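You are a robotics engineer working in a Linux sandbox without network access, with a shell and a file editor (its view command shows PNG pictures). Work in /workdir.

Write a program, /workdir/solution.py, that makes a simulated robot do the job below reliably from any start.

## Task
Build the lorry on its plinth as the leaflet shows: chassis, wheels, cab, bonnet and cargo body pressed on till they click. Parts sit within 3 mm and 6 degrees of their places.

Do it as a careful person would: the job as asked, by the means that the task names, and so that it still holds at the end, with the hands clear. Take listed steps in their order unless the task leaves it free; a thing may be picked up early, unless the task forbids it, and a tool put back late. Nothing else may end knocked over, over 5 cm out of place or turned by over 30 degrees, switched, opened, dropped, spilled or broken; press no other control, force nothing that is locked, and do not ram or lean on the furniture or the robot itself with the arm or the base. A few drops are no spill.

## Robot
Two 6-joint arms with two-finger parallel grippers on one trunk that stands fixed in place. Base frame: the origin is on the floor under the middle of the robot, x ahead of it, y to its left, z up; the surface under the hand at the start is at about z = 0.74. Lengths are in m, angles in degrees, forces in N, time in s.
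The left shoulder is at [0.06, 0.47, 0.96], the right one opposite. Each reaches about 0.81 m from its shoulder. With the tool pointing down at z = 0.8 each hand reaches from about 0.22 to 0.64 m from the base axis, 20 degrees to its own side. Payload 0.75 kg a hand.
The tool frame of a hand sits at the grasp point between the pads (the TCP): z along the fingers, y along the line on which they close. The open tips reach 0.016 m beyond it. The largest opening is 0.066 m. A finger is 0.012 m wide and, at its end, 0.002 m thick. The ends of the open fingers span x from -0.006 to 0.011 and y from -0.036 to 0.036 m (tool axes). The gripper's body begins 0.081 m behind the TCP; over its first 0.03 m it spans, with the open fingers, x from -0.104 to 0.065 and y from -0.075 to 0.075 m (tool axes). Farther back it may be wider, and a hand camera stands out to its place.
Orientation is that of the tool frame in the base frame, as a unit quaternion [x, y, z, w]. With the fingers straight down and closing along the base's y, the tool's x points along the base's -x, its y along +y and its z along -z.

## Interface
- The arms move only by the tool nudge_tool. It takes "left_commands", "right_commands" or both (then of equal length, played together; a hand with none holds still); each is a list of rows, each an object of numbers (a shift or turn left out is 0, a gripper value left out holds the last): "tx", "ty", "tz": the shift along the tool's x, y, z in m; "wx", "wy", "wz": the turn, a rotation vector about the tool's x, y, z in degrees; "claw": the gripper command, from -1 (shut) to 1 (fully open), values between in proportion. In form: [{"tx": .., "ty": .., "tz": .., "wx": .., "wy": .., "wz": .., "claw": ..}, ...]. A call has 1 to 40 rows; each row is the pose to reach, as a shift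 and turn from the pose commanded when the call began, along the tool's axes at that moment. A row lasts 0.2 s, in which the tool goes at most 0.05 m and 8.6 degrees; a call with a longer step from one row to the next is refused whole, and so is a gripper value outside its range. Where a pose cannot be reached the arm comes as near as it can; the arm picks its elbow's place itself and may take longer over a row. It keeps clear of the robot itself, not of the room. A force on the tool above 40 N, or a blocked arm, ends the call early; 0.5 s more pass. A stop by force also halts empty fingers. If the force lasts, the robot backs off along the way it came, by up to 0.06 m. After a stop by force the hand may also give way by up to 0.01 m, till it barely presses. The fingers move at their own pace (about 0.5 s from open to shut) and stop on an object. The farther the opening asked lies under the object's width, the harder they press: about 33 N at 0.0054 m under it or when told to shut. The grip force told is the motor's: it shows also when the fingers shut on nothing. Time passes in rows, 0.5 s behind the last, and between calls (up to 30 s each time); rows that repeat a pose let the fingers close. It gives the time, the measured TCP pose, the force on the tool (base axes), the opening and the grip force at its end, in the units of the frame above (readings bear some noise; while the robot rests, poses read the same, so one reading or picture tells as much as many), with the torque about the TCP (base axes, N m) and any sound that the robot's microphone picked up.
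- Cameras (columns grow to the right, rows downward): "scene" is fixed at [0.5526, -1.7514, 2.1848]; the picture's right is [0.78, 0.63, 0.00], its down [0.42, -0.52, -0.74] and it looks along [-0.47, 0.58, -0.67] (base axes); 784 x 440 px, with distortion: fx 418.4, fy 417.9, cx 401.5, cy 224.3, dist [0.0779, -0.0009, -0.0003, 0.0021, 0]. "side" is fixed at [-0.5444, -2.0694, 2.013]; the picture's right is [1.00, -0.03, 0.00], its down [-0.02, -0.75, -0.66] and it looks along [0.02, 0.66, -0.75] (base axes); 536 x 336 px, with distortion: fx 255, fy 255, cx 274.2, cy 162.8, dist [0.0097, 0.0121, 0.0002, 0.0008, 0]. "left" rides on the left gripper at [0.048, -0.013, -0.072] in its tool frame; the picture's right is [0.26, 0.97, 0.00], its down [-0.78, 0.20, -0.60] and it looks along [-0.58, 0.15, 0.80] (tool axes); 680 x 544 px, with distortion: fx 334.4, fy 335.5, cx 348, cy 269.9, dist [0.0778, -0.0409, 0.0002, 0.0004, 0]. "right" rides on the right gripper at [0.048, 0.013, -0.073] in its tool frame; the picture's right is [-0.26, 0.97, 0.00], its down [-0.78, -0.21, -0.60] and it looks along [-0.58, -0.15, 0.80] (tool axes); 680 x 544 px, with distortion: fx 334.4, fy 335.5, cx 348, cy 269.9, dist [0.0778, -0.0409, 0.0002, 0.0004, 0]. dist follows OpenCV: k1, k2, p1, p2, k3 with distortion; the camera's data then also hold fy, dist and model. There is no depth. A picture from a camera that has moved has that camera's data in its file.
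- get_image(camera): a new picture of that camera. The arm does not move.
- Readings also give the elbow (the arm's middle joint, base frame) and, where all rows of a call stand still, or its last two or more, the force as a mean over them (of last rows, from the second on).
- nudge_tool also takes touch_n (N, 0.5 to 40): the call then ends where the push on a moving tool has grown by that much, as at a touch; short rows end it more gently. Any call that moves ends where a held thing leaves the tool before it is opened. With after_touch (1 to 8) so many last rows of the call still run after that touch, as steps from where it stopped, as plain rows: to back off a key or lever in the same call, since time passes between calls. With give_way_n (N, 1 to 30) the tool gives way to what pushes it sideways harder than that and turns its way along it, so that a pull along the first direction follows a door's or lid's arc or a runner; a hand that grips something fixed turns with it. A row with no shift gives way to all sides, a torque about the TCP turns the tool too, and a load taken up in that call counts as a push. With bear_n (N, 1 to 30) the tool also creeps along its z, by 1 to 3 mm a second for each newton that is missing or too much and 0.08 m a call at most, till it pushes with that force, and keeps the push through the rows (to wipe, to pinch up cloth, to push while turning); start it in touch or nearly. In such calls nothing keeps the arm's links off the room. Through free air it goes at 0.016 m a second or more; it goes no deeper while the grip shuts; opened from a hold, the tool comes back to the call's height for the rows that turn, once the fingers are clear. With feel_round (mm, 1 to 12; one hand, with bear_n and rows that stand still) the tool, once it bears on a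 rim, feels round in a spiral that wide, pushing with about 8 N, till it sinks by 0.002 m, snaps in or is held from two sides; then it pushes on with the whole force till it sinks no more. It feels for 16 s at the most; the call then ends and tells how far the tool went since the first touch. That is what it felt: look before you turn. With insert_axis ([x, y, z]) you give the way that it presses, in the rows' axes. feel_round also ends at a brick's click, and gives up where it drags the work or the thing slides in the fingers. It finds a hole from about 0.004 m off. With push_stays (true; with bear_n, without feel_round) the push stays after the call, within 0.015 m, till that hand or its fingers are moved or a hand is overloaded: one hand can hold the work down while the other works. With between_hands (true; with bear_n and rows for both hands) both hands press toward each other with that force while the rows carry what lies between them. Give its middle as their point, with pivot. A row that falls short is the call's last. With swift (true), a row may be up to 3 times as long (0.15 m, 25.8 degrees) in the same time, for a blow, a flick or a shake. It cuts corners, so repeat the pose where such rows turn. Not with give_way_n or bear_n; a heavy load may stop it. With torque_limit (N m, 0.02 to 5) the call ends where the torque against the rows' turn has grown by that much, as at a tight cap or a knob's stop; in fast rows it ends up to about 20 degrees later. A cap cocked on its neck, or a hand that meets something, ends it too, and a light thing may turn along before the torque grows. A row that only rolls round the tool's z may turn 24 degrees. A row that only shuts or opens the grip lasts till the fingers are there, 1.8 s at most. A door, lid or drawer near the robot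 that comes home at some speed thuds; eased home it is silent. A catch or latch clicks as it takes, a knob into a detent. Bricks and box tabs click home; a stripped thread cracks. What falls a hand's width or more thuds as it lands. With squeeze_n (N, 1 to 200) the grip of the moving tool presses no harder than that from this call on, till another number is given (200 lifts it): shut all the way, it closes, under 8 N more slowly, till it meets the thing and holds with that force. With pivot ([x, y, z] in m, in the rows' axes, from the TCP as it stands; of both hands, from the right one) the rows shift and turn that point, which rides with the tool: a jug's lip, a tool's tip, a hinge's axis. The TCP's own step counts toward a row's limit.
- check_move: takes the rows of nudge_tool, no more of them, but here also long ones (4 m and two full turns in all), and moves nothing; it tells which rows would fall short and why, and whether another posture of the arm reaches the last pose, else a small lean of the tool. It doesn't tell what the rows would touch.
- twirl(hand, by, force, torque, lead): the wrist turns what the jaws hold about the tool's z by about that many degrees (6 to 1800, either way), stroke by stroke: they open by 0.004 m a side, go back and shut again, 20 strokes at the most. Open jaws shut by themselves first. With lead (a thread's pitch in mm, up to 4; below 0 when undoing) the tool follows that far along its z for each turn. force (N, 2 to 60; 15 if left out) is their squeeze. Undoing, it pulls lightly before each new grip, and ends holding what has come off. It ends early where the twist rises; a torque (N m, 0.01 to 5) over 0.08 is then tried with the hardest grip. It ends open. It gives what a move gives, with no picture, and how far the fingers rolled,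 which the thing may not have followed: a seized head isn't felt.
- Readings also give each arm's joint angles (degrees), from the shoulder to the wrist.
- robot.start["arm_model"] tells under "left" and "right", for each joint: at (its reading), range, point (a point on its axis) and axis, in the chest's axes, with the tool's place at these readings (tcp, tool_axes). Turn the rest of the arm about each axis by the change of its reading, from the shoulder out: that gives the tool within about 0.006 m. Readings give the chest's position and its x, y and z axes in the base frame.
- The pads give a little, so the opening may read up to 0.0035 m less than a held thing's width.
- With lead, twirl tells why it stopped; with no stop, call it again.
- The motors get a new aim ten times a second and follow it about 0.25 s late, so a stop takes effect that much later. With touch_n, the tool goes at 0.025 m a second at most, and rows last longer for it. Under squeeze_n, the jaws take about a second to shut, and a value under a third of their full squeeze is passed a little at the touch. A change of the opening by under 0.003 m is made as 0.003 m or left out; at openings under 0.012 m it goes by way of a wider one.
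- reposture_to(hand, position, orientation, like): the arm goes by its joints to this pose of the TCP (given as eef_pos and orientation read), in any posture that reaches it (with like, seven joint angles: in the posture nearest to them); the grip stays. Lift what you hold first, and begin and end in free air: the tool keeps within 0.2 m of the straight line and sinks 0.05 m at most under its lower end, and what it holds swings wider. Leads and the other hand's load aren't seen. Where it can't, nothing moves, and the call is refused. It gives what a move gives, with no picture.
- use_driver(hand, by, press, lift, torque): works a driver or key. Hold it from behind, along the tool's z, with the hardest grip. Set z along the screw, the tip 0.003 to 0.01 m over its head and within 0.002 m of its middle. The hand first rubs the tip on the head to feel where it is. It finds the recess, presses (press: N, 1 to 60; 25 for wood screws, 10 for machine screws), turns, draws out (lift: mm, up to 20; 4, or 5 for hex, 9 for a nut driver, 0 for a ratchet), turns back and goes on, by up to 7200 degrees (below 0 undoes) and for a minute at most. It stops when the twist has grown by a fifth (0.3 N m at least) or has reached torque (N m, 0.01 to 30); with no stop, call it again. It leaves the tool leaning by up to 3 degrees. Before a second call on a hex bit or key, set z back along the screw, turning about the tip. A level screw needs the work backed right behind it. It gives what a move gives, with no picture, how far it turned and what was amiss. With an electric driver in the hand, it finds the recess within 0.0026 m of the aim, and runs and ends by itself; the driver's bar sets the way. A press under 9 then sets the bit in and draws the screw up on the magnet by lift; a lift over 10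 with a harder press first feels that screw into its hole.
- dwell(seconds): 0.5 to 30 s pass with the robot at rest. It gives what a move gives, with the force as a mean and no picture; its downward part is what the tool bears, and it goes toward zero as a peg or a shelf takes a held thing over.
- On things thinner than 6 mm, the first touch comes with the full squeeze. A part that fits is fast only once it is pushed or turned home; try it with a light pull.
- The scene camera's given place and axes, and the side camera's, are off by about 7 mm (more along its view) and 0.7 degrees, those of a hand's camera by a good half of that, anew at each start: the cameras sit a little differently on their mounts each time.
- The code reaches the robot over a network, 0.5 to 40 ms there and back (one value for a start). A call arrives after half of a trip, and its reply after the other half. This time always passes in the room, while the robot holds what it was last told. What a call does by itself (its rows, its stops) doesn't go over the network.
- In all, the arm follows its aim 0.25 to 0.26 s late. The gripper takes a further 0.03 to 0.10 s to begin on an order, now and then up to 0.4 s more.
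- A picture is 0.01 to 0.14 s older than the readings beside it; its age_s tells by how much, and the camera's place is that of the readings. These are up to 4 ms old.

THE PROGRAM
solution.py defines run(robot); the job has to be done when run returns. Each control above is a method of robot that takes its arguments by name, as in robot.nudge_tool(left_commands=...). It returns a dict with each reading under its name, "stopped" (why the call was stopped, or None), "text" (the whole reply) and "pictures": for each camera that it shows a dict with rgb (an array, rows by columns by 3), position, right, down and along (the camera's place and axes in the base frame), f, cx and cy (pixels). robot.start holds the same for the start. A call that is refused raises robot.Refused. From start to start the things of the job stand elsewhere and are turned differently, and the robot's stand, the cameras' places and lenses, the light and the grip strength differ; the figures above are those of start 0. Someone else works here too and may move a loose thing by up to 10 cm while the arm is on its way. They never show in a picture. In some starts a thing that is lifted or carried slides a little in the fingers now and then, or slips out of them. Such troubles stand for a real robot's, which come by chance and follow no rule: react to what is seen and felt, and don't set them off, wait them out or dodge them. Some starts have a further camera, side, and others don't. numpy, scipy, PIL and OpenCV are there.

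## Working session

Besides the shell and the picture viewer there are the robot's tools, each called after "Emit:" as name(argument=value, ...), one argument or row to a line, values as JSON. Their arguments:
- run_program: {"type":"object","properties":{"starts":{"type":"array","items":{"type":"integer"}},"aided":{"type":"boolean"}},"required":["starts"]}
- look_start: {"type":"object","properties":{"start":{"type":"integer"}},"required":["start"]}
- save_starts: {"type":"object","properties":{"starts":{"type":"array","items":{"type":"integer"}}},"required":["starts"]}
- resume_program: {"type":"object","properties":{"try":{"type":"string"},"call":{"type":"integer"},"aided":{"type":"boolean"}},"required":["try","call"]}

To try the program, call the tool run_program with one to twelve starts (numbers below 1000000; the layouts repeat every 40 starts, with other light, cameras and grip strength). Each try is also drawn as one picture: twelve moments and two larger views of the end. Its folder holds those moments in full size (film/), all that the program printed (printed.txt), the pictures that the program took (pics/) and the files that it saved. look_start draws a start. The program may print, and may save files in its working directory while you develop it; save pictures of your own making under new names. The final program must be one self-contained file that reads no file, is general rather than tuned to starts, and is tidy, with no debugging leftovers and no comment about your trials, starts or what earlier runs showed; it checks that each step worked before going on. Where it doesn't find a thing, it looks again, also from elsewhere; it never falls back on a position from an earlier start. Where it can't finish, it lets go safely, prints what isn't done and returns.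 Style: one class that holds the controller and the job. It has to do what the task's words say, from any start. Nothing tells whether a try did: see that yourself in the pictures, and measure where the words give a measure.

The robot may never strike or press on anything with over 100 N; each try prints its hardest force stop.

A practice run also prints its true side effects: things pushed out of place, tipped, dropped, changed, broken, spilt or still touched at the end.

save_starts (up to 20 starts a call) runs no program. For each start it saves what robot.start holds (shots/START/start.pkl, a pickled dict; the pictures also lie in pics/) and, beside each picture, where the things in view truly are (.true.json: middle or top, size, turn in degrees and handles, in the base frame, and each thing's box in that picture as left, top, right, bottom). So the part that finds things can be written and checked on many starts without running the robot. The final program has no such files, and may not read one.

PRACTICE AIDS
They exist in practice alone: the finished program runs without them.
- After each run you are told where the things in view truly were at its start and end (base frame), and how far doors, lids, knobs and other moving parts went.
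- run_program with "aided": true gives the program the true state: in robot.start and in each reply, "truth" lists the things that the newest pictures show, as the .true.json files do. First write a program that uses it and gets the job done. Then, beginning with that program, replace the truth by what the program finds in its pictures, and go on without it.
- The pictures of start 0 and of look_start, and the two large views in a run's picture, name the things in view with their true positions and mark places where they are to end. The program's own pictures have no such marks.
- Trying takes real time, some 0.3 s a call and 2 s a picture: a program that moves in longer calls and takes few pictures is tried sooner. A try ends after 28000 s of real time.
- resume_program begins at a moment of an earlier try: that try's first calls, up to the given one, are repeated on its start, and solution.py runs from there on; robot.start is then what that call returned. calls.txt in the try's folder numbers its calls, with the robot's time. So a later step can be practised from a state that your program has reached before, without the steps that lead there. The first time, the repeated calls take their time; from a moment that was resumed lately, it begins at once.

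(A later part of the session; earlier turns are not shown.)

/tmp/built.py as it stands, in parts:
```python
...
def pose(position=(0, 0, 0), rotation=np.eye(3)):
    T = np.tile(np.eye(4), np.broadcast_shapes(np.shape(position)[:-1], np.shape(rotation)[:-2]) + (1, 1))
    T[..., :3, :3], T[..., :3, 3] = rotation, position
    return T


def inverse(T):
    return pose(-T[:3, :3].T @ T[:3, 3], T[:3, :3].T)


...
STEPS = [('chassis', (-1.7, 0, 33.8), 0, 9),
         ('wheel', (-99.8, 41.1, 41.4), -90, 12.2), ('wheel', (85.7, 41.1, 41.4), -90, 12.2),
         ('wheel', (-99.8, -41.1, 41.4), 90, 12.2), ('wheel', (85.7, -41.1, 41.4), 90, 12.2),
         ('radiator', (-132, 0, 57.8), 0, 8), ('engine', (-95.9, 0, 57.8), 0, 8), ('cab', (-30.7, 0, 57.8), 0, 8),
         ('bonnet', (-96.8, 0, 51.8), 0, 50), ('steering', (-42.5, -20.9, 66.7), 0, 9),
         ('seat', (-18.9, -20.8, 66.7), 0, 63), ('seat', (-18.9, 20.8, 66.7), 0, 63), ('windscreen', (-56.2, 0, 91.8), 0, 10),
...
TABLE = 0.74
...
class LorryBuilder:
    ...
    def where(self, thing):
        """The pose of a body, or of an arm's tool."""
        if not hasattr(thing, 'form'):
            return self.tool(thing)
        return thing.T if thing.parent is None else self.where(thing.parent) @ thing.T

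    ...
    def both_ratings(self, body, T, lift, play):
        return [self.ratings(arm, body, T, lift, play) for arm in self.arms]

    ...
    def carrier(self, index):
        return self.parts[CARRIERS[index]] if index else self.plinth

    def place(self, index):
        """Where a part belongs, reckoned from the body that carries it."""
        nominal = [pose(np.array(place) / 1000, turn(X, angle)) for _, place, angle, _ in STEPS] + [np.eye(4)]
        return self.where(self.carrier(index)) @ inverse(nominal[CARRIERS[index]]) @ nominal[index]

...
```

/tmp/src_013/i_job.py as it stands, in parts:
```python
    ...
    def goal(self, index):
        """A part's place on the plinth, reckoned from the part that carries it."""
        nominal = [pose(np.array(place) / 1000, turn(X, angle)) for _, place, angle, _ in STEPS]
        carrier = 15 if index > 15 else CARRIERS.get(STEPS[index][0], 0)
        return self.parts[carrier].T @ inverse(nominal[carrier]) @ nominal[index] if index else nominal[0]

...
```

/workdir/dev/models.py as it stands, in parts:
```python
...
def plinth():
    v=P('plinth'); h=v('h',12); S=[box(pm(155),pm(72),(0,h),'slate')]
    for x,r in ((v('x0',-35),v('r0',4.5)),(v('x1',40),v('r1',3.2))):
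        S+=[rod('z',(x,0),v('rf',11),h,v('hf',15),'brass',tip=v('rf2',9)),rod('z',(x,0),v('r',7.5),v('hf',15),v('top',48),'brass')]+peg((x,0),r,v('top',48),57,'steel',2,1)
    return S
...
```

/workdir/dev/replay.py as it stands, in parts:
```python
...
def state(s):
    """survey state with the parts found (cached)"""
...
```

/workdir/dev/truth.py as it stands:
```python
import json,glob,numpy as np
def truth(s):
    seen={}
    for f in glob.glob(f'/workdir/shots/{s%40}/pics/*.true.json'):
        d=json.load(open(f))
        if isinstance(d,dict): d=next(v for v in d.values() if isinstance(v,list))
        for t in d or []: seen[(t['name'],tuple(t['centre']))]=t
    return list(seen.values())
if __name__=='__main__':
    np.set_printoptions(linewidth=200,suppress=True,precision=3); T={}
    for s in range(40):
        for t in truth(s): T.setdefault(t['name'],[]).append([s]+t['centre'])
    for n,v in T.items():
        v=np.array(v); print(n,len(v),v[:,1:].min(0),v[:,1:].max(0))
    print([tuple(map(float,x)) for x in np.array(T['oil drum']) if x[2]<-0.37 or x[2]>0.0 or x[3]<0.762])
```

```bash
cd /workdir && sed -n 275,335p src/i_job.py; sed -n 1,75p src/e_state.py; cat dev/q10.py; cat dev/dry.py
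```

```text
        def target(level):
            return pose(Z * level) @ stop @ inverse(body.T)

        self.travel(arm, self.joints(arm, target(0.015)))
        self.inspect([arm])
        self.check_grip(arm, [target(0)])
        self.settle(arm, target(0.004), 0.0015)
        self.creep(arm, target(0), apply(body.T, centre(body.form)), -Z, 0)
        self.let_go([arm], None)
        body.sure = body.score > 0.4

    def set_aside(self, arm):
        """Puts the held part on the table, as nearly on one of its sides as the present grasp allows."""
        body, form = arm.held, arm.held.form
        turns = self.pokes @ body.T[:3, :3]
        ups = np.array([R[2] @ twin[:3, :3] for R, _ in form.rests for twin in form.grasps.twins])
        heights = -(turns[:, 2] @ (np.vstack(form.corners) - centre(form)).T).min(1)
        stops = [pose(spot + np.outer(heights, Z), turns) @ pose(-centre(form)) for spot in self.free_spots(body)]
        stops = np.concatenate(stops or [body.home[None]])
        costs = self.awkwardness(arm, stops @ inverse(body.T), Z * LIFT) - 60 * (stops[:, 2, :3] @ ups.T).max(1) - stops[:, 2, 2]
        order = np.argsort(costs)[:min(np.isfinite(costs).sum(), 400)]
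        stops = stops[order] if len(order) else self.fail('no place to put the ' + body.kind)
        gaps = [self.room(arm, self.joints(arm, stops @ inverse(body.T) @ pose(-Z * back)), opening_for(arm.grip, 0.002),
                          self.obstacles([body])) for back in (0, 0.02, HOVER)]
        self.set_down(arm, stops[np.minimum(np.min(gaps, 0), 0.001).argmax()])

    # ------------------------------------------------------------ the job

    def aim(self, index, arm, twin, level, rearward=0.0):
        """The tool's pose with the held part so far above and behind its place."""
        return self.place(index) @ pose(Z * level + X * rearward) @ twin @ inverse(arm.held.T)

    def height(self, index):
        return apply(inverse(self.place(index)), self.where(self.parts[index])[:3, 3])[2]

    def hover(self, index, arm, twin):
        """Brings the held part over its place, wherever the plinth now is; returns the arms that watch it."""
        for _ in range(2):
            tool = self.aim(index, arm, twin, STEPS[index][3] / 1000 + 0.015)
            hovers = self.joints(arm, pose(np.outer([0, 0.01, 0.025, 0.045, 0.06], Z)) @ tool)
            gaps = self.room(arm, hovers, arm.width, self.obstacles([arm.held]), 0.006, arm.held)
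            self.travel(arm, hovers[np.argmax(gaps - (joint_room(hovers) < -2))])
            self.inspect([arm])
            eyes = self.watch(arm, self.carrier(index), self.aim(index, arm, twin, 0))
            self.inspect(eyes, 0.5)
            if self.plinth.score > 0.35:
                return eyes
            self.find_slab(self.plinth)
        self.fail('the plinth is not where it was')

    def line_up(self, index, eyes, twin, level, rearward):
        arm = eyes[0]
        self.check_grip(arm, [self.aim(index, arm, twin, level * share) for share in (0, 0.5, 1)])
        self.settle(arm, self.aim(index, arm, twin, level + 0.004, rearward), 0.001)
        self.observe(eyes)
        self.note('before', gap(self.place(index) @ twin, self.where(arm.held)))
        self.settle(arm, self.aim(index, arm, twin, level + 0.004, rearward), 0.0015)

    def lower(self, index, eyes, twin):
        """Takes the held part down any passage and then onto its pegs or into its slot, or till it clicks."""


# ---------------------------------------------------------------- the controller and the job

# How far an arm may be off: its joints' zeros, their sag, its camera's seat, and its joints in the present posture.
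CALIBRATION = np.radians([1.5, 1, 1, 2.5, 2, 2.5] + [0.01, 0.5, 0.5, 0.3, 0.3, 0.01] + [0.17] * 3 + [0.4] * 3 + [0.12] * 6)
VIEW_NOISE = np.array([0.0003] * 3 + [0.001] * 3)
# How a part slips in the fingers, a slab slides and a part tumbles: millimetres and degrees.
SLIP, SLIDE, TUMBLE = np.array([[[4, 0.4, 4], [2, 16, 2]], [[10, 10, 0.1], [0.02, 0.02, 3]], [[3, 3, 3], [8, 8, 8]]])
GOOD_FIT = 0.45
WIDE_FIT = ((20, (10, 6, 4)), (9, (3, 2)), (4, (1.4, 1)))
WIDEST_FIT = ((32, (18, 12, 8)),) + WIDE_FIT
FINE_FIT = ((10, (5, 3, 2)), (4, (1.4, 1)))
# Views of the left mat, mirrored for the right one: offset, direction, distance and the wrist's spin.
MAT_VIEWS = [((0, 0, 0), (0.4, 0, -1), 0.44, 0), ((0, 0, 0), (0.3, -0.4, -1), 0.38, 100), ((0, 0.02, 0), (0.35, 0.2, -1), 0.38, -100),
             ((0.07, 0.05, 0), (0.35, 0, -1), 0.29, 0), ((-0.07, 0.04, 0), (-0.1, 0, -1), 0.29, 0),
             ((0, -0.23, 0), (0.35, -0.55, -1), 0.38, 40)]
LARGE = 0.09
# Rounds of a search by colours: how many points of a part count, how many poses are kept and how far they are varied.
SIFTINGS = [(30, 120, 0.12), (60, 60, 0.06), (60, 30, 0.03), (150, 16, 0.015), (150, 12, 0.008)]
HOVER, LIFT, PICK_PLAY, DROP_PLAY = 0.045, 0.03, 0.005, 0.0
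REGRASP_COST, HANDOVER_COST, EASY_MEETING, AWKWARD = 7, 3, 4, 5
# The plinth is towed before the cab covers the chassis, and no nearer than the seats allow. Before these steps:
# how far the left arm may have to stretch to the rear axle, and how far the plinth may come forward of the mats.
TOWS, NEAREST_STATION = {1: (0.675, 0.08), 4: (0.578, 0.11), 7: (0.578, 0.133)}, 0.38
# Pushing it back: the bumper's edge, the fingers' edge and opening, and how far it can go sideways for each metre.
BUMPER, FINGER_EDGE, PUSHING_WIDTH, SIDEWAYS = (-0.144, 0, 0.0228), np.array([0.0105, 0, 0.0057]), 0.06, 0.13
# Views of one spot: direction, mirrored for the right arm, and the wrist's spin.
SPOT_VIEWS = [((0.35, 0, -1), 0), ((0.2, -0.6, -1), 100), ((-0.1, 0.45, -1), -100)]
CLICK_FORCES, BRACE_FORCES = (8, 14, 19, 24, 28, 32, 32), (8, 16, 22, 25)
# In newtons: the squeeze on a mat's edges, the drag of a mat and of the plinth, and the downward push in towing.
SQUEEZE, DRAGS, BEARING = 17, (7.5, 14), 8
# How far the command may run ahead of a creeping hand: along its way, at the mouth of a hole, and sideways.
LEADS = 0.007, 0.003, 0.007
PARK = np.array([0, -22, 118, 0, 80, 0.0])


class LorryBuilder:
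    """Finds the parts with the hand cameras, and fits them one by one in the leaflet's order."""

    def __init__(self, robot):
        self.robot = robot
        self.forms = {kind: shape(solids) for kind, solids in kit_solids().items()}
        self.forms.update(blade=shape(finger_solids()[:1]), knuckle=shape(finger_solids()[1:], 0.1),
                          hand=shape(hand_solids(), 9),
                          forearm=shape([box(span(45), span(45), (0, 300), 'finger')], 9))
        for name, side in (('left', 1), ('right', -1)):
            self.forms.update({name + ' mat': shape(mat_solids(side)), name + ' stands': shape(mat_solids(side)[1:], 9)})
        self.platform = shape([box((-400, 180), span(600), (600, 840), 'finger')], 9), np.eye(4)
        self.furniture = [(shape(solids, 9), pose((0.34, 0.32, TABLE))) for solids in furniture_solids()]
        self.table = self.furniture[0]
        self.finger_skin = np.vstack([skin(finger_solids()[:1], 3.5), skin(finger_solids()[1:], 10)])
        self.hand_skin = skin(hand_solids(), 14)
        self.hand_corners = (points := self.hand_balls(0.01)[0])[ConvexHull(points).vertices]
        for kind in PINCHES:
            form = self.forms[kind]
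            form.aspects, form.rests, form.grasps = aspects(form), rests(form, kind in ROUND), self.grasps(kind)
        self.covariance = np.diag(np.tile(CALIBRATION, 2) ** 2)
        self.pokes = downward_turns()
        self.bodies, self.mats, self.parts, self.plinth = [], [], [], None
        self.snaps, self.pops, self.sprung, self.undone = 0, 0, np.zeros((2, 3)), []
        self.random = np.random.default_rng(0)
        self.scatter = np.vstack([np.zeros(3), self.random.normal(size=(400, 3))])
        self.arms = self.left, self.right = [
            Record(name=name, side=side, slot=slot, calibration=np.zeros(24), mount=camera_mount(side), command=None,
                   lag=np.array([[-0.15, -1.5, -0.45, -0.1, -0.3, -0.2], [0.15, -0.05, 0.4, 0.1, 0.2, 0.2]]),
                   q=PARK, parent=None, claw=1.0, held=None, grip=0.0, adrift=True)
            for name, side, slot in (('left', 1, 0), ('right', -1, 24))]
        for arm in self.arms:
            tools = offering_poses()
            costs = self.awkwardness(arm, tools, 0 * Z) + 8 * (tools[:, 2, 3] - tools[0, 2, 3])
            arm.offers = tools[costs < 6], costs[costs < 6]
        self.read(robot.start)

    # ------------------------------------------------------------ what is known: arms, cameras and bodies
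from replay import *
P=np.array([[s]+[t for t in truth(s) if 'plinth' in t['name']][0]['centre'][:2] for s in range(40)])
print(' '.join('%d:%.0f,%.0f'%(s,x*1e3,y*1e3) for s,x,y in P[np.argsort(P[:,1])]))
b=state(5); np.set_printoptions(precision=0)
for a in b.arms: a.calibration[:]=0
for p in b.parts[1:]: p.found=False
for m in b.mats: m.found=False
c=b.parts[0]; c.parent=b.plinth; c.T=pose(np.array(STEPS[0][1])/1000)
for index,a in ((4,1),(3,1),(2,0),(1,0)):
  for y in (0.03,0.065,0.105):
    row=[]
    for x in (0.37,0.41,0.45,0.48,0.51,0.56):
        b.plinth.T=pose((x,y,TABLE)); body=b.parts[index]; goal=b.place(index); arm=b.arms[a]
        r=b.ratings(arm,body,goal,goal[:3,2]*0.027,0); g=body.form.grasps; tot=r.costs+g.costs; k=tot.argmin(); T=goal@r.twins[k]@g.tools[k]; q=joints_for(arm.side,T)
        row.append('%.1f e%.0f r%.0f p%.0f'%(tot[k],q[2],q[3],q[4]))
    print(index,y,' | '.join(row))
"""dry run of the job code on the kinematic fake (no vision): python3 dev/dry.py start..."""
exec(open('/workdir/dev/replay.py').read()); exec(open('/workdir/dev/harness.py').read())
from fake import Fake
os.chdir('/tmp')
for s in map(int,sys.argv[1:]):
    a=state(s); f=Fake(globals(),s); f.Refused=KeyError; f.held={}; t0=time.time()
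    b=Dev(f); b.write=b.robot.log=(lambda t:None if t.startswith('  #') or any(w in t for w in(': before',': crept','  creep',': result','shoved')) else print(t[:150],flush=True))
    for k in('bodies','mats','plinth','parts','covariance','table','furniture'): setattr(b,k,getattr(a,k))
    for x,y in zip(b.arms,a.arms): x.calibration=y.calibration; b.park(x)
    for p in b.bodies: p.sure=True; p.score=0.6; p.slid=False
    b.observe=lambda *a,**k:None; b.survey=lambda:[setattr(x,"home",x.T) for x in b.bodies]
    seize,release,creep,open_to=b.clasp,b.release,b.creep,b.open_to
    def sz(body,g): f.held[g.arm.name]=g.width-.001; return seize(body,g)
    def rl(arm,*a): f.held[arm.name]=0; return release(arm,*a)
    def cr(arm,T,*a): creep(arm,T,*a); b.settle(arm,T,1e-4)
    b.creep=cr; b.find_slab=lambda slab,*a:setattr(slab,"sure",True)
    def ps(arm,way,point,forces): b.snaps+=forces is not BRACE_FORCES
    def loc(body): body.sure=body.found=True
    b.clasp,b.release,b.push,b.locate=sz,rl,ps,loc; b.seated=lambda i,*a:b.parts[i].parent is not None
    b.build(); print('START',s,'cpu %.0f'%(time.time()-t0),'sim %.0f'%f.t,'calls',f.calls)
```

```bash
cd /workdir && cat src/b_parts.py; cat dev/harness.py dev/t_job.py dev/build.py dev/mk.sh
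```

```text
# ---------------------------------------------------------------- the kit (millimetres; x to the lorry's rear, z up)

# Log brightness and two log colour ratios of each paint, and how much light and shade spread them.
PALETTE = dict(
    mat=(4.5, -0.33, -0.02, 0.45, 0.07, 0.08), wood=(5.1, 0.10, -0.31, 0.35, 0.06, 0.08),
    slate=(4.8, -0.04, 0.03, 0.4, 0.06, 0.07), brass=(4.2, 0.21, -1.05, 0.6, 0.12, 0.35),
    steel=(5.1, -0.02, -0.05, 0.6, 0.08, 0.1), black=(4.25, -0.045, 0.0, 0.45, 0.07, 0.08),
    hole=(3.5, -0.08, -0.06, 0.45, 0.15, 0.25), tan=(4.95, 0.16, -0.51, 0.45, 0.07, 0.1),
    floor=(4.35, 0.21, -0.56, 0.45, 0.07, 0.12), glass=(4.8, -0.2, 0.13, 0.45, 0.07, 0.12),
    red=(4.6, 0.83, -0.5, 0.45, 0.2, 0.16), grey=(5.0, -0.07, 0.02, 0.4, 0.06, 0.07),
    iron=(4.55, -0.08, 0.01, 0.45, 0.07, 0.08), leather=(4.3, 0.37, -0.46, 0.45, 0.1, 0.12),
    olive=(4.35, -0.085, -0.42, 0.45, 0.06, 0.12), blue=(4.35, -0.41, 0.57, 0.62, 0.15, 0.18),
    cream=(5.35, 0.02, -0.14, 0.35, 0.06, 0.08), amber=(4.85, 0.42, -0.73, 0.45, 0.2, 0.28),
    stand=(4.45, 0.16, -0.52, 0.5, 0.08, 0.13), tyre=(3.95, -0.02, -0.01, 0.45, 0.07, 0.08),
    grille=(4.0, -0.05, -0.18, 0.55, 0.14, 0.2), finger=(3.8, 0.0, -0.02, 0.5, 0.07, 0.09))
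PAINTS = list(PALETTE)
TONES, SPREADS = np.array(list(PALETTE.values()), np.float32).reshape(-1, 2, 3).transpose(1, 0, 2)


def span(half, middle=0.0):
    return middle - half, middle + half


def peg(at, radius, low, high, paint):
    return [rod('z', at, radius, low, high - 1.5, paint), rod('z', at, radius, high - 1.5, high, paint, radius - 0.8)]


def hole(at, radius, level):
    return rod('z', at, radius, level - 0.02, level + 0.02, 'hole')


def bevelled(a, b, top, bottom=0.01):
    """The outline of a rectangle with its upper and lower corners cut."""
    return [(a[0] + bottom, b[0]), (a[1] - bottom, b[0]), (a[1], b[0] + bottom), (a[1], b[1] - top),
            (a[1] - top, b[1]), (a[0] + top, b[1]), (a[0], b[1] - top), (a[0], b[0] + bottom)]


def mat_solids(side):
    """A parts mat with its wheel cradles and, on the right, the slotted holders."""
    solids = [prism('z', bevelled(span(165), span(165), 4.7, 4.7), 0, 8, 'mat')]
    for offset in (-1, 1):
        solids += [box(span(21, x), span(1.9, 128.2 * side + 11.7 * offset), (8, 25.4), 'stand') for x in CRADLES]
        solids += [box(span(2.8, x + 5.8 * offset), span(30, -18), (8, 16.7), 'stand') for x in HOLDERS if side < 0]
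    return solids


def furniture_solids():
    """From the left mat's middle: the table, the leaflet and the shirt at its back, and the wall at its side."""
    leaflet = prism('y', [(215, 0), (400, 0), (400, 275), (350, 275)], -1100, 325, 'cream')
    return ([box((-205, 450), (-1100, 325), (-30, 0), 'wood')], [leaflet, box((192, 400), (-50, 200), (0, 85), 'cream')],
            [box((-700, 450), (325, 600), (0, 900), 'cream')])


def kit_solids():
    kit = {}
    kit['plinth'] = [box(span(155), span(72), (0, 11.7), 'slate')]
    for x, radius in ((-34.8, 4.7), (40.4, 3.3)):
        kit['plinth'] += [rod('z', (x, 0), 10.7, 11.7, 16.3, 'brass', 8), rod('z', (x, 0), 7.9, 16.3, 48, 'brass')]
        kit['plinth'] += peg((x, 0), radius, 48, 57, 'steel')
    kit['chassis'] = [box((-138.4, 144), span(19.9), (14.2, 24), 'black'),
                      box((-144, -138.4), span(43.7), (14.8, 22.8), 'black'), hole((-33, 0), 5.2, 24), hole((42, 0), 3.7, 24)]
    for x in (-98.1, 87.4):
        kit['chassis'] += [prism('y', bevelled(span(7, x), span(7, 7.6), 3.5, 3.5), -30.3, 30.3, 'black'),
                           rod('y', (x, 7.6), 3.3, -44.2, 44.2, 'steel')]
    for x, y, radius in ((-130.3, 12, 2.8), (-130.3, -12, 2.8), (-106.2, 0, 3.3), (-82.1, 0, 2.3), (-47.9, 0, 3.3),
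                         (-11.9, 0, 2.3), (13.1, 12, 2.8), (13.1, -12, 2.8), (62.1, 0, 3.3), (122.2, 0, 2.3)):
        kit['chassis'].append(rod('z', (x, y), radius, 24, 32, 'black', radius - 0.4))
    kit['wheel'] = [rod('z', (0, 0), 25.9, -6.6, 6.6, 'tyre'), rod('z', (0, 0), 15.2, 9, 9.15, 'tan'), hole((0, 0), 4, -9.1)]
    kit['wheel'] += mirrored([rod('z', (0, 0), 25.9, 6.6, 9.1, 'tyre', 23)], 'z')
    kit['radiator'] = [prism('x', bevelled(span(22), (0, 44.2), 6.1), -6.1, 6.1, 'tan'), rod('z', (0, 0), 2.9, 44, 46.8, 'steel'),
                       box(span(6.12), span(18), (6.6, 37.3), 'grille')]
    kit['engine'] = [box(span(21.9), span(12.9), (0, 24.1), 'iron'), box((-20.1, 7.8), span(9), (24.1, 30.3), 'red'),
                     rod('z', (15.3, 0), 6, 24.1, 35, 'black')]
    kit['cab'] = [box(span(29.9), span(45.9), (0, 8.8), 'tan'), box((-20.9, 26.6), span(43.1), (1, 8.9), 'floor'),
                  box((-30, -20.9), span(46), (0.1, 43.9), 'tan'), box((26.6, 30), span(46), (0.1, 72), 'tan'),
                  box((-27.7, -23.3), span(42.3), (43, 43.92), 'floor'), box((26.58, 30.02), span(22), (50.1, 64.1), 'black'),
                  hole((-18.8, 0), 3.4, 8.9), hole((17, 0), 2.5, 8.9), rod('z', (-11.8, -20.9), 2.4, 8.9, 18, 'black')]
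    kit['cab'] += mirrored([box(span(29), (43.1, 46.05), (0.1, 35.9), 'tan'), box((18.3, 29.9), (38.1, 45.9), (0.1, 71.9), 'tan'),
                            rod('z', (23.6, 40.1), 2.4, 71.9, 79, 'tan'), rod('z', (11.8, 14.8), 2, 8.9, 17.5, 'floor'),
                            rod('z', (11.8, 26.8), 2, 8.9, 17.5, 'floor')])
    kit['bonnet'] = [prism('x', bevelled(span(23.4), (43.7, 50), 6.2), -28.3, 35.3, 'tan')]
    kit['bonnet'] += mirrored([box((-28.3, 35.3), (20.4, 23.4), (0, 43.7), 'tan'), box((-28.2, 35.2), (17, 20.4), (6, 43.7), 'tan'),
                               rod('x', (40, 27.7), 5.2, -21.9, -15, 'black', 3), rod('x', (40, 27.7), 5, -22.2, -21.9, 'steel')])
    for (x0, z0), (x1, z1) in (((-35, 12.2), (-23, 22.2)), ((-23, 22.2), (19.1, 22.2)), ((19.1, 22.2), (35.2, 7.1))):
        kit['bonnet'] += mirrored([prism('y', [(x0, z0), (x1, z1), (x1, z1 - 2.5), (x0, z0 - 2.5)], 23.4, 52.1, 'black')])
    kit['steering'] = [rod('z', (0, 0), 7.45, 0, 3, 'black'), rod('z', (0, 0), 7.45, 3, 5, 'black', 4.9),
                       rod('z', (0, 0), 4.9, 5, 33.5, 'black'), rod('z', (0, 0), 4, 33.5, 36.1, 'black')]
    rim = rod('y', (9.65, 37), 1.9, 0, 0, 'black')[0]
    kit['steering'] += [(rim @ turn(Z, angle), rim @ turn(Z, angle + 22.5), 'black') for angle in np.arange(0, 360, 22.5)]
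    kit['seat'] = [box(span(12), span(12.7), (0, 9.7), 'black'), prism('y', bevelled(span(12), (9.7, 15.5), 2), -13, 13, 'leather'),
                   prism('y', bevelled((5.1, 12), (13, 44), 1.9), -12.2, 12.2, 'leather')]
    kit['windscreen'] = [box(span(2), span(42), (0, 38), 'tan')] + mirrored([box(span(2.02), (1.7, 37.9), (15, 35.1), 'glass')])
    kit['roof'] = [prism('x', [(-46, 0), (46, 0), (46, 8.2), (42.3, 11.6), (15.1, 13.6), (-15.1, 13.6), (-42.3, 11.6), (-46, 8.2)],
                         -29, 29, 'cream')] + [box((-28.2, -22.2), span(2.9, y), (12.6, 16), 'amber') for y in (-13, 0, 13)]
    kit['tank'] = [box(span(8.6), span(18.9), (0, 10), 'black'), prism('y', bevelled(span(9.9), (9.4, 31), 3.7, 3.7), -28, 28, 'grey')]
    kit['tank'] += mirrored([prism('y', bevelled(span(10.1), (9.2, 31.2), 3.8, 3.8), 15.5, 18.6, 'black')])
    kit['cargo'] = [box(span(60), span(49.9), (12.3, 15.9), 'olive'), box((-60.01, -56.1), span(50.01), (12.3, 48), 'olive'),
                    box(span(48), span(20), (0, 12.3), 'olive')] + peg((20, 0), 3.4, 15.9, 29.2, 'steel')
    kit['cargo'] += mirrored([box(span(59.9), (46.4, 50), (12.3, 40.1), 'olive'), box((49, 51.9), (42.2, 46.4), (15.9, 40), 'olive'),
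                              box((56.7, 59.8), (42.2, 46.4), (15.9, 40), 'olive')] + peg((-35, 22), 3.6, 15.9, 26.1, 'olive'))
    kit['drum'] = [rod('z', (0, 0), 13.9, 0.05, 42.15, 'blue')] + [rod('z', (0, 0), 14.5, z, z + 0.8, 'blue') for z in (0, 41.4)]
    kit['tailgate'] = [box(span(2), span(46), (0, 26), 'olive')] + mirrored([box(span(2.02), (27.9, 38.2), (17.4, 23.4), 'red')])
    return kit


CRADLES, HOLDERS = (-118.1, -28), (98.3, 140.3)
ROUND = ('wheel', 'steering', 'drum')
REVERSIBLE = ('radiator', 'windscreen', 'tank', 'tailgate')
# The steps that end with a click, each with the places on its part's middle line (x, z) where it can be pressed home.
CLICKS = {0: ((3, 24), (30, 24), (13.1, 55)), 7: ((0, 8.9), (9, 8.9), (28.3, 72), (0.5, 85.6)), 8: ((3, 50),),
          15: ((0, 15.9), (-18, 15.9), (3, 34.2)), **dict.fromkeys((1, 2, 3, 4), ((0, 9.1),))}
# The steps whose parts first go down a narrow passage: its lower end, the shift to its middle, and the pegs' depth.
PASSAGES = {8: (10, 0, 6), 10: (20, 1.1, 9), 11: (20, -1.5, 9)}

# The leaflet's steps: part, its place on the plinth, its turn about x there, and the depth to which it engages.
STEPS = [('chassis', (-1.7, 0, 33.8), 0, 9),
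         ('wheel', (-99.8, 41.1, 41.4), -90, 12.2), ('wheel', (85.7, 41.1, 41.4), -90, 12.2),
         ('wheel', (-99.8, -41.1, 41.4), 90, 12.2), ('wheel', (85.7, -41.1, 41.4), 90, 12.2),
         ('radiator', (-132, 0, 57.8), 0, 8), ('engine', (-95.9, 0, 57.8), 0, 8), ('cab', (-30.7, 0, 57.8), 0, 8),
         ('bonnet', (-96.8, 0, 51.8), 0, 50), ('steering', (-42.5, -20.9, 66.7), 0, 9),
         ('seat', (-18.9, -20.8, 66.7), 0, 63), ('seat', (-18.9, 20.8, 66.7), 0, 63), ('windscreen', (-56.2, 0, 91.8), 0, 10),
         ('roof', (-30.2, 0, 129.8), 0, 7), ('tank', (11.4, 0, 57.8), 0, 8), ('cargo', (85.4, 0, 57.8), 0, 8),
         ('drum', (50.4, 22, 73.7), 0, 10), ('drum', (50.4, -22, 73.7), 0, 10), ('wheel', (105.4, 0, 82.8), 0, 13),
         ('tailgate', (139.7, 0, 73.7), 0, 24)]
CARRIERS = [-1] + [0] * 8 + [7] * 5 + [0] * 2 + [15] * 4
ON_RIGHT_MAT = (3, 4, 12, 13, 15, 16, 17, 18, 19)
FINDING_ORDER = (1, 2, 3, 4, 12, 19, 0, 7, 8, 15, 13, 18, 16, 17, 14, 6, 5, 10, 11, 9)
# The steps whose parts come in a cradle or holder: the place on the mat and the turn about x.
STANDS = {1: ((-118.1, 128.2, 34), -90), 2: ((-28, 128.2, 34), -90), 3: ((-118.1, -128.2, 34), 90),
          4: ((-28, -128.2, 34), 90), 12: ((140.3, -18, 8), 0), 19: ((98.3, -18, 8), 0)}

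# Where each part can be pinched: the point between the fingertips, the closing axis, the width and a cost.
PINCHES = dict(
    chassis=[((x, 0, 18), Y, 39.8, abs(x + 4) / 20) for x in (-24, -4, 16)],
    wheel=[((0, 0, 0), Y, 51.8, 0), ((0, 0, 2), Y, 51.8, 0.5), ((0, 17, 0), Z, 18.2, 3)],
    radiator=[((0, 0, 30), X, 12.2, 0), ((0, 0, 28), Y, 44, 0.3), ((0, 0, 12), X, 12.2, 1), ((0, 0, 12), Y, 44, 1.3)],
    engine=[((0, 0, 15), Y, 25.8, 0), ((0, 0, 15), X, 43.8, 0.3)],
    cab=[((0, 0, 35), X, 60, 0), ((-25.5, 0, 34), X, 9.1, 0.6), ((28.3, 0, 62), X, 3.4, 1.5)]
    + [((0, y, 34), X, 60, 2) for y in (-32, 32)] + [((x, y, 29), Y, 3, 1.5) for x in (-2, 8) for y in (-44.5, 44.5)]
    + [((x, y, 18), Z, 35.9, 2.5) for x in (-11, -3) for y in (-45, 45)],
    bonnet=[((4, 0, 35), Y, 46.8, 0)] + [((x, 0, 46.8), Z, 6.3, 3) for x in (-21, 28)],
    steering=[((0, 0, 35.5), Y, 23.2, 0), ((0, 0, 20), Y, 9.8, 1), ((0, 0, 12), Y, 9.8, 1.5)],
    seat=[((7.5, 0, 38), Y, 24.4, 0), ((4.5, 0, 39), Y, 24.4, 0.4), ((0, 0, 9), Y, 26, 0.5),
          ((8.5, 0, 33), X, 6.9, 0.5), ((0, 0, 7), X, 24, 0.5)],
    windscreen=[((0, y, 29), X, 4, abs(y) / 40) for y in (-24, 0, 24)]
    + [((x, y, 19), Z, 38, 1) for x in (-2.3, 2.3) for y in (-16, 16)],
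    roof=[((0, y, 6.5), X, 58, abs(y) / 30) for y in (-20, 0, 20)],
    tank=[((x, 0, 21), Y, 56, abs(x) / 10) for x in (-3, 0, 3)] + [((0, 0, 21), X, 19.8, 0)],
    cargo=[((-58, y, 37), X, 3.9, 0.2 + abs(y) / 40) for y in (-20, 0, 20)] + [((0, 0, 5), Y, 40, 2)]
    + [((x, y, 29), Y, 3.6, abs(x) / 40) for x in (-25, 0, 25) for y in (-48.2, 48.2)],
    drum=[((0, 0, 30), Y, 28, 0), ((0, 0, 21), Y, 28, 0.3), ((0, 0, 11), Y, 28, 1), ((0, 6, 21.3), Z, 42.6, 2)],
    tailgate=[((0, y, 19), X, 4, abs(y) / 40) for y in (-20, 0, 20)]
    + [((x, y, 13), Z, 26, 1) for x in (-2.3, 2.3) for y in (-18, 18)])
import pickle, time, traceback
np.set_printoptions(precision=1, suppress=True, linewidth=200)
LIMIT = 12
SUBSETS = {}
KNOWN = {0: [0.338, 0.436, 0.99, 0.289, -0.012, 1.015], 1: [0.318, 0.361, 1.042, 0.399, -0.593, 0.937], 2: [0.353, 0.457, 0.99, 0.287, 0.037, 0.95], 3: [0.296, 0.422, 1.044, 0.287, 0.032, 0.95], 4: [0.394, 0.38, 1.005, 0.287, -0.046, 1.061], 5: [0.332, 0.351, 1.034, 0.286, 0.044, 0.95], 6: [0.334, 0.299, 1.028, 0.354, -0.01, 0.984], 7: [0.36, 0.453, 1.079, 0.409, -0.558, 0.938], 8: [0.32, 0.417, 1.03, 0.403, -0.581, 0.94], 9: [0.319, 0.448, 1.01, 0.286, 0.045, 0.95], 10: [0.321, 0.36, 1.007, 0.289, 0.017, 0.951], 11: [0.359, 0.295, 1.022, 0.353, 0.004, 0.98], 12: [0.413, 0.41, 0.996, 0.406, -0.571, 0.941], 13: [0.381, 0.439, 1.038, 0.402, -0.585, 0.938], 14: [0.348, 0.454, 1.045, 0.401, -0.587, 0.937], 15: [0.458, 0.386, 0.984, 0.353, -0.032, 1.03], 16: [0.423, 0.389, 0.981, 0.396, -0.604, 0.987], 17: [0.381, 0.377, 1.025, 0.29, 0.007, 1.007], 18: [0.35, 0.328, 0.981, 0.29, -0.006, 1.003], 19: [0.35, 0.416, 1.077, 0.29, 0.005, 1.04], 20: [0.378, 0.359, 0.998, 0.29, -0.006, 1.056], 21: [0.348, 0.363, 1.007, 0.29, -0.016, 1.019], 22: [0.355, 0.449, 0.997, 0.287,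 0.032, 0.95], 23: [0.371, 0.443, 0.976, 0.399, -0.594, 0.938], 24: [0.345, 0.346, 0.999, 0.396, -0.605, 0.975], 25: [0.371, 0.443, 0.989, 0.29, 0.001, 0.999], 26: [0.393, 0.433, 1.038, 0.399, -0.592, 0.938], 27: [0.442, 0.385, 1.049, 0.29, 0.008, 1.037], 28: [0.396, 0.432, 1.023, 0.287, 0.035, 0.95], 29: [0.307, 0.331, 1.072, 0.289, 0.006, 0.951], 30: [0.358, 0.421, 1.019, 0.4, -0.592, 0.94], 31: [0.348, 0.471, 1.045, 0.289, 0.018, 0.95], 32: [0.368, 0.32, 1.018, 0.35, -0.056, 1.02], 33: [0.364, 0.316, 0.976, 0.399, -0.595, 0.981], 34: [0.334, 0.332, 1.02, 0.288, -0.028, 1.022], 35: [0.296, 0.345, 1.077, 0.394, -0.606, 0.942], 36: [0.444, 0.358, 1.024, 0.391, -0.616, 0.959], 37: [0.26, 0.4, 0.982, 0.41, -0.561, 0.962], 38: [0.401, 0.403, 1.036, 0.353, -0.028, 0.99], 39: [0.342, 0.346, 0.988, 0.29, 0.006, 1.049]}
class Logged:
    def __init__(s, robot, log): s.robot, s.log, s.start, s.Refused, s.n, s.t, s.calls, s.pictures, s.truth, s.last = robot, log, robot.start, robot.Refused, 0, 0, [], {}, {}, []
    def __getattr__(s, name):
        def call(**k):
            r = getattr(s.robot, name)(**k); s.n += 1
            if r.get('truth'): s.last = r['truth'] if isinstance(r['truth'], list) else next((v for v in r['truth'].values() if isinstance(v, list)), [])
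            if name == 'get_image':
                s.pictures[k['camera']] = r['pictures'][k['camera']]
                if 'heard' in r['text']: s.log('  #%d image %s' % (s.n, r['text']))
                return r
            s.t = r.get('time', s.t)
            hands = [h for h in ('left', 'right') if h + '_commands' in k or k.get('hand') == h]
            s.calls.append((s.n, name, k, {a: b for a, b in r.items() if a not in ('pictures', 'truth')}))
            if name == 'dwell' and 'heard' not in r['text']: return r
            if name == 'nudge_tool' and max(len(k.get(h + '_commands', [])) for h in hands) == 1 and 'heard' not in r['text'] and not r['stopped']: return r
            extra = [l for l in r['text'].splitlines() if not l.startswith(('time', 'left', 'right', 'chest'))]
            s.log('  #%d %s %s %s' % (s.n, name[:6], ' '.join('%s n%d %s F%s w%.1f g%.0f' % (h[0], len(k.get(h + '_commands', [])),
                  np.array([k[h + '_commands'][-1][a] * 1e3 for a in ('tx', 'ty', 'tz')]) if h + '_commands' in k else '', np.array(r[h + '_force']), r[h + '_gripper_width'] * 1e3, r[h + '_grip_force']) for h in hands),
                  {a: b for a, b in k.items() if a not in ('left_commands', 'right_commands', 'position', 'orientation', 'like', 'hand')} or '') + ' | '.join(extra))
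            return r
        return call
class Dev(LorryBuilder):
    def __init__(s, robot):
        s.file = open('log.txt', 'w'); s.k = 0; s.tag = 'survey'; s.store = open('views.pkl', 'wb'); s.servo = open('servo.pkl', 'wb')
        super().__init__(Logged(robot, s.write))
    def skips(s, index):
        p = np.r_[s.robot.start['left_eef_pos'], s.robot.start['right_eef_pos']]; k = min(KNOWN, key=lambda k: np.abs(p - KNOWN[k]).max())
        return index not in SUBSETS.get(k, range(20))
    def write(s, text): s.file.write(text + '\n'); s.file.flush()
    def note(s, text, v=None):
        s.write('%5.0f %s: %s %s' % (s.robot.t, s.tag, text, '' if v is None else '%s %s' % (v[:3] * 1e3, np.degrees(v[3:]))))
        if text.startswith(('before', 'crept', 'result')) and s.robot.last:
            out = []
            for b in (s.parts[int(s.tag.split()[0])], s.plinth):
                c = [x for x in s.robot.last if 'centre' in x and b.kind[:4].replace('tank', 'fuel') in x['name'].replace('cab roof', 'roof').replace('cab', 'cab ')]
                if c:
                    x = min(c, key=lambda x: np.linalg.norm(x['centre'] - s.middle(b))); out.append(((s.middle(b) - x['centre']) * 1e3, x.get('tilt')))
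            if len(out) == 2: s.write('        truth: est-true rel. plinth %s tilt %s (plinth %s)' % (out[0][0] - out[1][0], out[0][1], out[1][0]))
    def setback(s, e):
        s.setbacks = getattr(s, 'setbacks', 0) + 1
        s.note('SETBACK %r' % e); s.write(''.join(traceback.format_tb(e.__traceback__)[-4:]) if type(e) is not RuntimeError else '    at ' + '>'.join(f.name for f in traceback.extract_tb(e.__traceback__)))
        if s.setbacks >= LIMIT: raise SystemError('too many setbacks')
    def judge(s, body, fits, margin):
        super().judge(body, fits, margin)
        s.note('judge %s found %s sure %s at %s up %s | ' % (body.kind, body.found, body.sure, s.middle(body) * 1e3, np.round(body.T[2, :3] * 10)) + ' '.join('%.0f(c%.0f s%.2f n%d)' % (f.rating, f.colours, f.score, f.seen) for f in fits))
    def shove(s, slab, goal):
        s.note('shove ' + slab.kind, gap(slab.T, goal)); super().shove(slab, goal); s.note('shoved', gap(goal, slab.T))
    def snapshot(s):
        return dict(bodies=[(b.kind, b.T.copy(), b.found, None if b.parent is None else getattr(b.parent, 'name', None) or [x is b.parent for x in s.bodies].index(True)) for b in s.bodies],
                    cal=[a.calibration.copy() for a in s.arms], reply={k: v for k, v in s.reply.items() if k != 'pictures'}, cov=np.float32(s.covariance.diagonal()))
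    def trace(s, left, aside, load, keenness, stuck): s.traced.append((left * 1e3, np.linalg.norm(aside) * 1e3, load, keenness, stuck, *aside * 1e3))
    def creep(s, *a):
        s.traced = []
        try: super().creep(*a)
        finally:
            t = np.array(s.traced); pickle.dump((s.tag, s.robot.n, t), s.servo); s.servo.flush(); e = max(1, len(t) // 14)
            s.write('  creep e%.0f n%d (left/aside/press) ' % (a[-1] * 1e3, len(t)) + ' '.join('%.1f/%.1f/%.0f' % tuple(r[:3]) for r in t[::-1][::e][::-1]))
    def search(s, body, views):
        score, T = body.score, body.T; super().search(body, views); s.note('search %s from %.2f' % (body.kind, score), gap(T, body.T))
    def look(s, arms):
        views = super().look(arms)
        for view in views:
            s.k += 1; view.k = s.k; pic = dict(s.robot.pictures[view.arm.name]); pic['rgb'] = s.robot.n
            pickle.dump((view.arm.name, pic, s.snapshot(), s.tag), s.store); s.store.flush()
        return views
    def observe(s, arms, *a, **k):
        tools, held, plinth = [s.tool(arm) for arm in arms], arms[0].held, s.plinth.T; T = held and held.T
        views = super().observe(arms, *a, **k)
        for view in views:
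            items, owners = s.scene(view); im = np.ascontiguousarray((255 * np.clip(view.rgb / 255, 0, 1) ** 0.75).astype(np.uint8)[..., ::-1])
            e = outline(view, items, [i for i, o in enumerate(owners) if o is not None], 4.0)
            for (u, v), i in zip(e.uv, e.item): im[int(v + .5), int(u + .5)] = (0, 255, 255) if owners[i] is held else (255, 0, 255)
            cv2.putText(im, '%d %s' % (view.k, s.tag), (5, 535), 0, 0.7, (0, 255, 0), 2); cv2.imwrite('ov%03d.jpg' % view.k, im, [1, 85])
        mm = np.array([1e3] * 3 + [57.3] * 3)
        s.write('  look %s tool %s plinth %s ' % ([v.k for v in views], gap(tools[0], s.tool(arms[0]))[:3] * 1e3, (gap(plinth, s.plinth.T) * mm)[[0, 1, 5]])
                + ('hand %s ' % (gap(T @ inverse(T), held.T @ inverse(T)) * mm) if held else '') + ' '.join('%s:%.2f/%d' % (b.kind[:4], b.score, b.seen) for b in s.bodies if b.found and b.seen > 40 and (not b.fitted or b.score < 0.45)))
        return views
    def finish(s):
        pickle.dump(s.robot.calls, open('calls.pkl', 'wb'))
def run(robot):
    b = Dev(robot)
    try:
        b.build()
    except Exception:
        b.write(traceback.format_exc()); print(traceback.format_exc()[-300:])
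    b.finish()
import glob,sys
def source(extra=None):
    s=''.join(open(f).read() for f in sorted(glob.glob('/workdir/src/*.py')))
    return s+('\n\n'+open(extra).read() if extra else '')
def load(g):
    for k in (0,): exec(compile(source(),'/tmp/built.py','exec'),g); open('/tmp/built.py','w').write(source())
if __name__=='__main__':
    open('/workdir/solution.py','w').write(source(sys.argv[1] if len(sys.argv)>1 else None))
#!/bin/sh
# builds solution.py = src + harness + given test
cat /workdir/dev/harness.py "$1" > /tmp/t2.py && python3 /workdir/dev/build.py /tmp/t2.py && python3 -m py_compile /workdir/solution.py
```

```bash
cd /workdir && cat > dev/q11.py <<'E'
from replay import *
b=state(11); np.set_printoptions(precision=0)
for a in b.arms: a.calibration[:]=0
for p in b.parts: p.found=False
for m in b.mats: m.found=False
idx=list(map(int,sys.argv[1].split(',')))
for index in range(20):
  body=b.parts[index]
  if index in idx:
    print('step',index,body.kind)
    for y in (0.03,0.055,0.075,0.105):
      row=[]
      for x in (0.36,0.38,0.40,0.415,0.43,0.445,0.46,0.48):
        b.plinth.T=pose((x,y,TABLE)); goal=b.place(index); g=body.form.grasps
        rs=b.both_ratings(body,goal,goal[:3,2]*(STEPS[index][3]/1000+0.015),0)
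        row.append('%.0f: %4.1f %4.1f'%(x*1e3,*[(r.costs+g.costs).min() for r in rs]))
      print('  y',y,' | '.join(row),flush=True)
  b.plinth.T=pose((0.4,0.05,TABLE)); T=b.place(index); body.parent=b.carrier(index); body.T=inverse(b.where(body.parent))@T; body.found=True; body.fitted=True
E
(dev/py q11.py 18,19,16,17 > /tmp/a.txt 2>&1 &) ; dev/py q11.py 9,10,11,13,14,15; sleep 2; cat /tmp/a.txt
```

```text
step 9 steering
  y 0.03 360:  1.0  1.2 | 380:  1.1  1.3 | 400:  1.2  1.5 | 415:  1.3  1.7 | 430:  1.5  1.7 | 445:  1.7  2.1 | 460:  1.7  2.4 | 480:  2.3  2.5
  y 0.055 360:  1.0  1.5 | 380:  1.0  1.8 | 400:  1.1  2.1 | 415:  1.1  2.3 | 430:  1.2  2.5 | 445:  1.3  2.6 | 460:  1.5  2.7 | 480:  1.7  2.8
  y 0.075 360:  1.2  2.5 | 380:  1.2  2.9 | 400:  1.4  3.8 | 415:  1.4  3.2 | 430:  1.1  3.3 | 445:  1.1  3.5 | 460:  1.2  3.7 | 480:  1.4  4.2
  y 0.105 360:  1.1  inf | 380:  1.2  inf | 400:  1.2  inf | 415:  1.2  inf | 430:  1.2  4.6 | 445:  1.4  inf | 460:  1.4  inf | 480:  1.4  inf
step 10 seat
  y 0.03 360:  3.8  3.8 | 380:  3.8  3.8 | 400:  3.8  3.8 | 415:  3.8  3.9 | 430:  3.8  3.9 | 445:  3.8  3.9 | 460:  3.9  3.9 | 480:  3.9  4.0
  y 0.055 360:  3.7  3.9 | 380:  3.7  3.9 | 400:  3.8  3.9 | 415:  3.8  4.0 | 430:  3.8  4.0 | 445:  3.8  4.1 | 460:  3.8  4.2 | 480:  3.8  4.3
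  y 0.075 360:  3.7  4.0 | 380:  3.7  4.0 | 400:  3.7  4.1 | 415:  3.7  4.2 | 430:  3.8  4.3 | 445:  3.8  4.4 | 460:  3.8  4.6 | 480:  3.8  4.8
  y 0.105 360:  3.8  4.5 | 380:  3.8  4.6 | 400:  3.8  4.8 | 415:  3.8  5.0 | 430:  3.8  5.3 | 445:  3.8  5.6 | 460:  3.8  6.4 | 480:  3.8  inf
step 11 seat
  y 0.03 360:  3.7  4.0 | 380:  3.7  4.0 | 400:  3.7  4.1 | 415:  3.7  4.1 | 430:  3.8  4.2 | 445:  3.8  4.3 | 460:  3.8  4.5 | 480:  3.8  4.7
  y 0.055 360:  3.8  4.3 | 380:  3.8  4.4 | 400:  3.8  4.5 | 415:  3.8  4.7 | 430:  3.8  4.9 | 445:  3.8  5.1 | 460:  3.8  5.4 | 480:  3.8  6.3
  y 0.075 360:  3.8  4.9 | 380:  3.8  5.3 | 400:  3.8  5.4 | 415:  3.8  5.8 | 430:  3.8  6.5 | 445:  3.8  inf | 460:  3.8  inf | 480:  3.8  inf
  y 0.105 360:  3.8  inf | 380:  3.8  inf | 400:  3.8  inf | 415:  3.8  inf | 430:  3.8  inf | 445:  3.8  inf | 460:  3.8  inf | 480:  3.8  inf
step 13 roof
  y 0.03 360:  1.1  1.7 | 380:  1.2  1.9 | 400:  1.3  2.0 | 415:  1.4  2.1 | 430:  1.6  2.3 | 445:  1.7  2.5 | 460:  1.8  2.6 | 480:  2.1  2.9
  y 0.055 360:  1.0  2.0 | 380:  1.1  2.2 | 400:  1.1  2.4 | 415:  1.2  2.5 | 430:  1.3  2.6 | 445:  1.4  2.8 | 460:  1.6  3.0 | 480:  1.7  3.3
  y 0.075 360:  1.0  2.3 | 380:  1.0  2.5 | 400:  1.0  2.6 | 415:  1.1  2.8 | 430:  1.1  3.0 | 445:  1.2  3.1 | 460:  1.3  3.4 | 480:  1.5  3.6
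  y 0.105 360:  0.9  2.8 | 380:  1.0  3.0 | 400:  1.0  3.1 | 415:  1.0  3.3 | 430:  1.0  3.4 | 445:  1.1  3.6 | 460:  1.1  3.8 | 480:  1.2  4.1
step 14 tank
  y 0.03 360:  1.8  inf | 380:  inf  inf | 400:  inf  inf | 415:  inf  inf | 430:  inf  inf | 445:  inf  inf | 460:  inf  inf | 480:  inf  inf
  y 0.055 360:  1.1  inf | 380:  1.5  inf | 400:  3.1  inf | 415:  inf  inf | 430:  inf  inf | 445:  inf  inf | 460:  inf  inf | 480:  inf  inf
  y 0.075 360:  0.8  inf | 380:  1.0  inf | 400:  1.5  inf | 415:  2.5  inf | 430:  inf  inf | 445:  inf  inf | 460:  inf  inf | 480:  inf  inf
  y 0.105 360:  0.6  inf | 380:  0.8  inf | 400:  0.9  inf | 415:  1.2  inf | 430:  1.7  inf | 445:  3.5  inf | 460:  inf  inf | 480:  inf  inf
step 15 cargo
  y 0.03 360:  0.2  0.5 | 380:  0.3  0.8 | 400:  0.4  1.2 | 415:  0.4  1.6 | 430:  0.6  2.0 | 445:  0.7  3.0 | 460:  1.1  3.5 | 480:  1.6  inf
  y 0.055 360:  0.2  1.0 | 380:  0.2  1.5 | 400:  0.3  2.1 | 415:  0.3  3.0 | 430:  0.4  3.6 | 445:  0.5  inf | 460:  0.6  inf | 480:  1.0  inf
  y 0.075 360:  0.1  1.8 | 380:  0.2  2.6 | 400:  0.2  3.5 | 415:  0.3  4.7 | 430:  0.3  inf | 445:  0.4  inf | 460:  0.5  inf | 480:  0.7  inf
  y 0.105 360:  0.1  4.2 | 380:  0.1  inf | 400:  0.2  inf | 415:  0.2  inf | 430:  0.3  inf | 445:  0.3  inf | 460:  0.4  inf | 480:  0.5  inf
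step 16 drum
  y 0.03 360:  0.2  1.7 | 380:  0.2  2.0 | 400:  0.3  2.3 | 415:  0.4  3.4 | 430:  0.4  3.8 | 445:  0.6  4.4 | 460:  0.8  inf | 480:  1.4  inf
  y 0.055 360:  0.2  2.1 | 380:  0.2  2.5 | 400:  0.2  3.5 | 415:  0.3  4.1 | 430:  0.3  5.0 | 445:  0.4  inf | 460:  0.5  inf | 480:  0.7  inf
  y 0.075 360:  0.1  2.5 | 380:  0.2  3.5 | 400:  0.2  4.4 | 415:  0.2  inf | 430:  0.3  inf | 445:  0.3  inf | 460:  0.4  inf | 480:  0.5  inf
  y 0.105 360:  0.1  3.9 | 380:  0.1  5.6 | 400:  0.1  inf | 415:  0.2  inf | 430:  0.2  inf | 445:  0.2  inf | 460:  0.3  inf | 480:  0.3  inf
```

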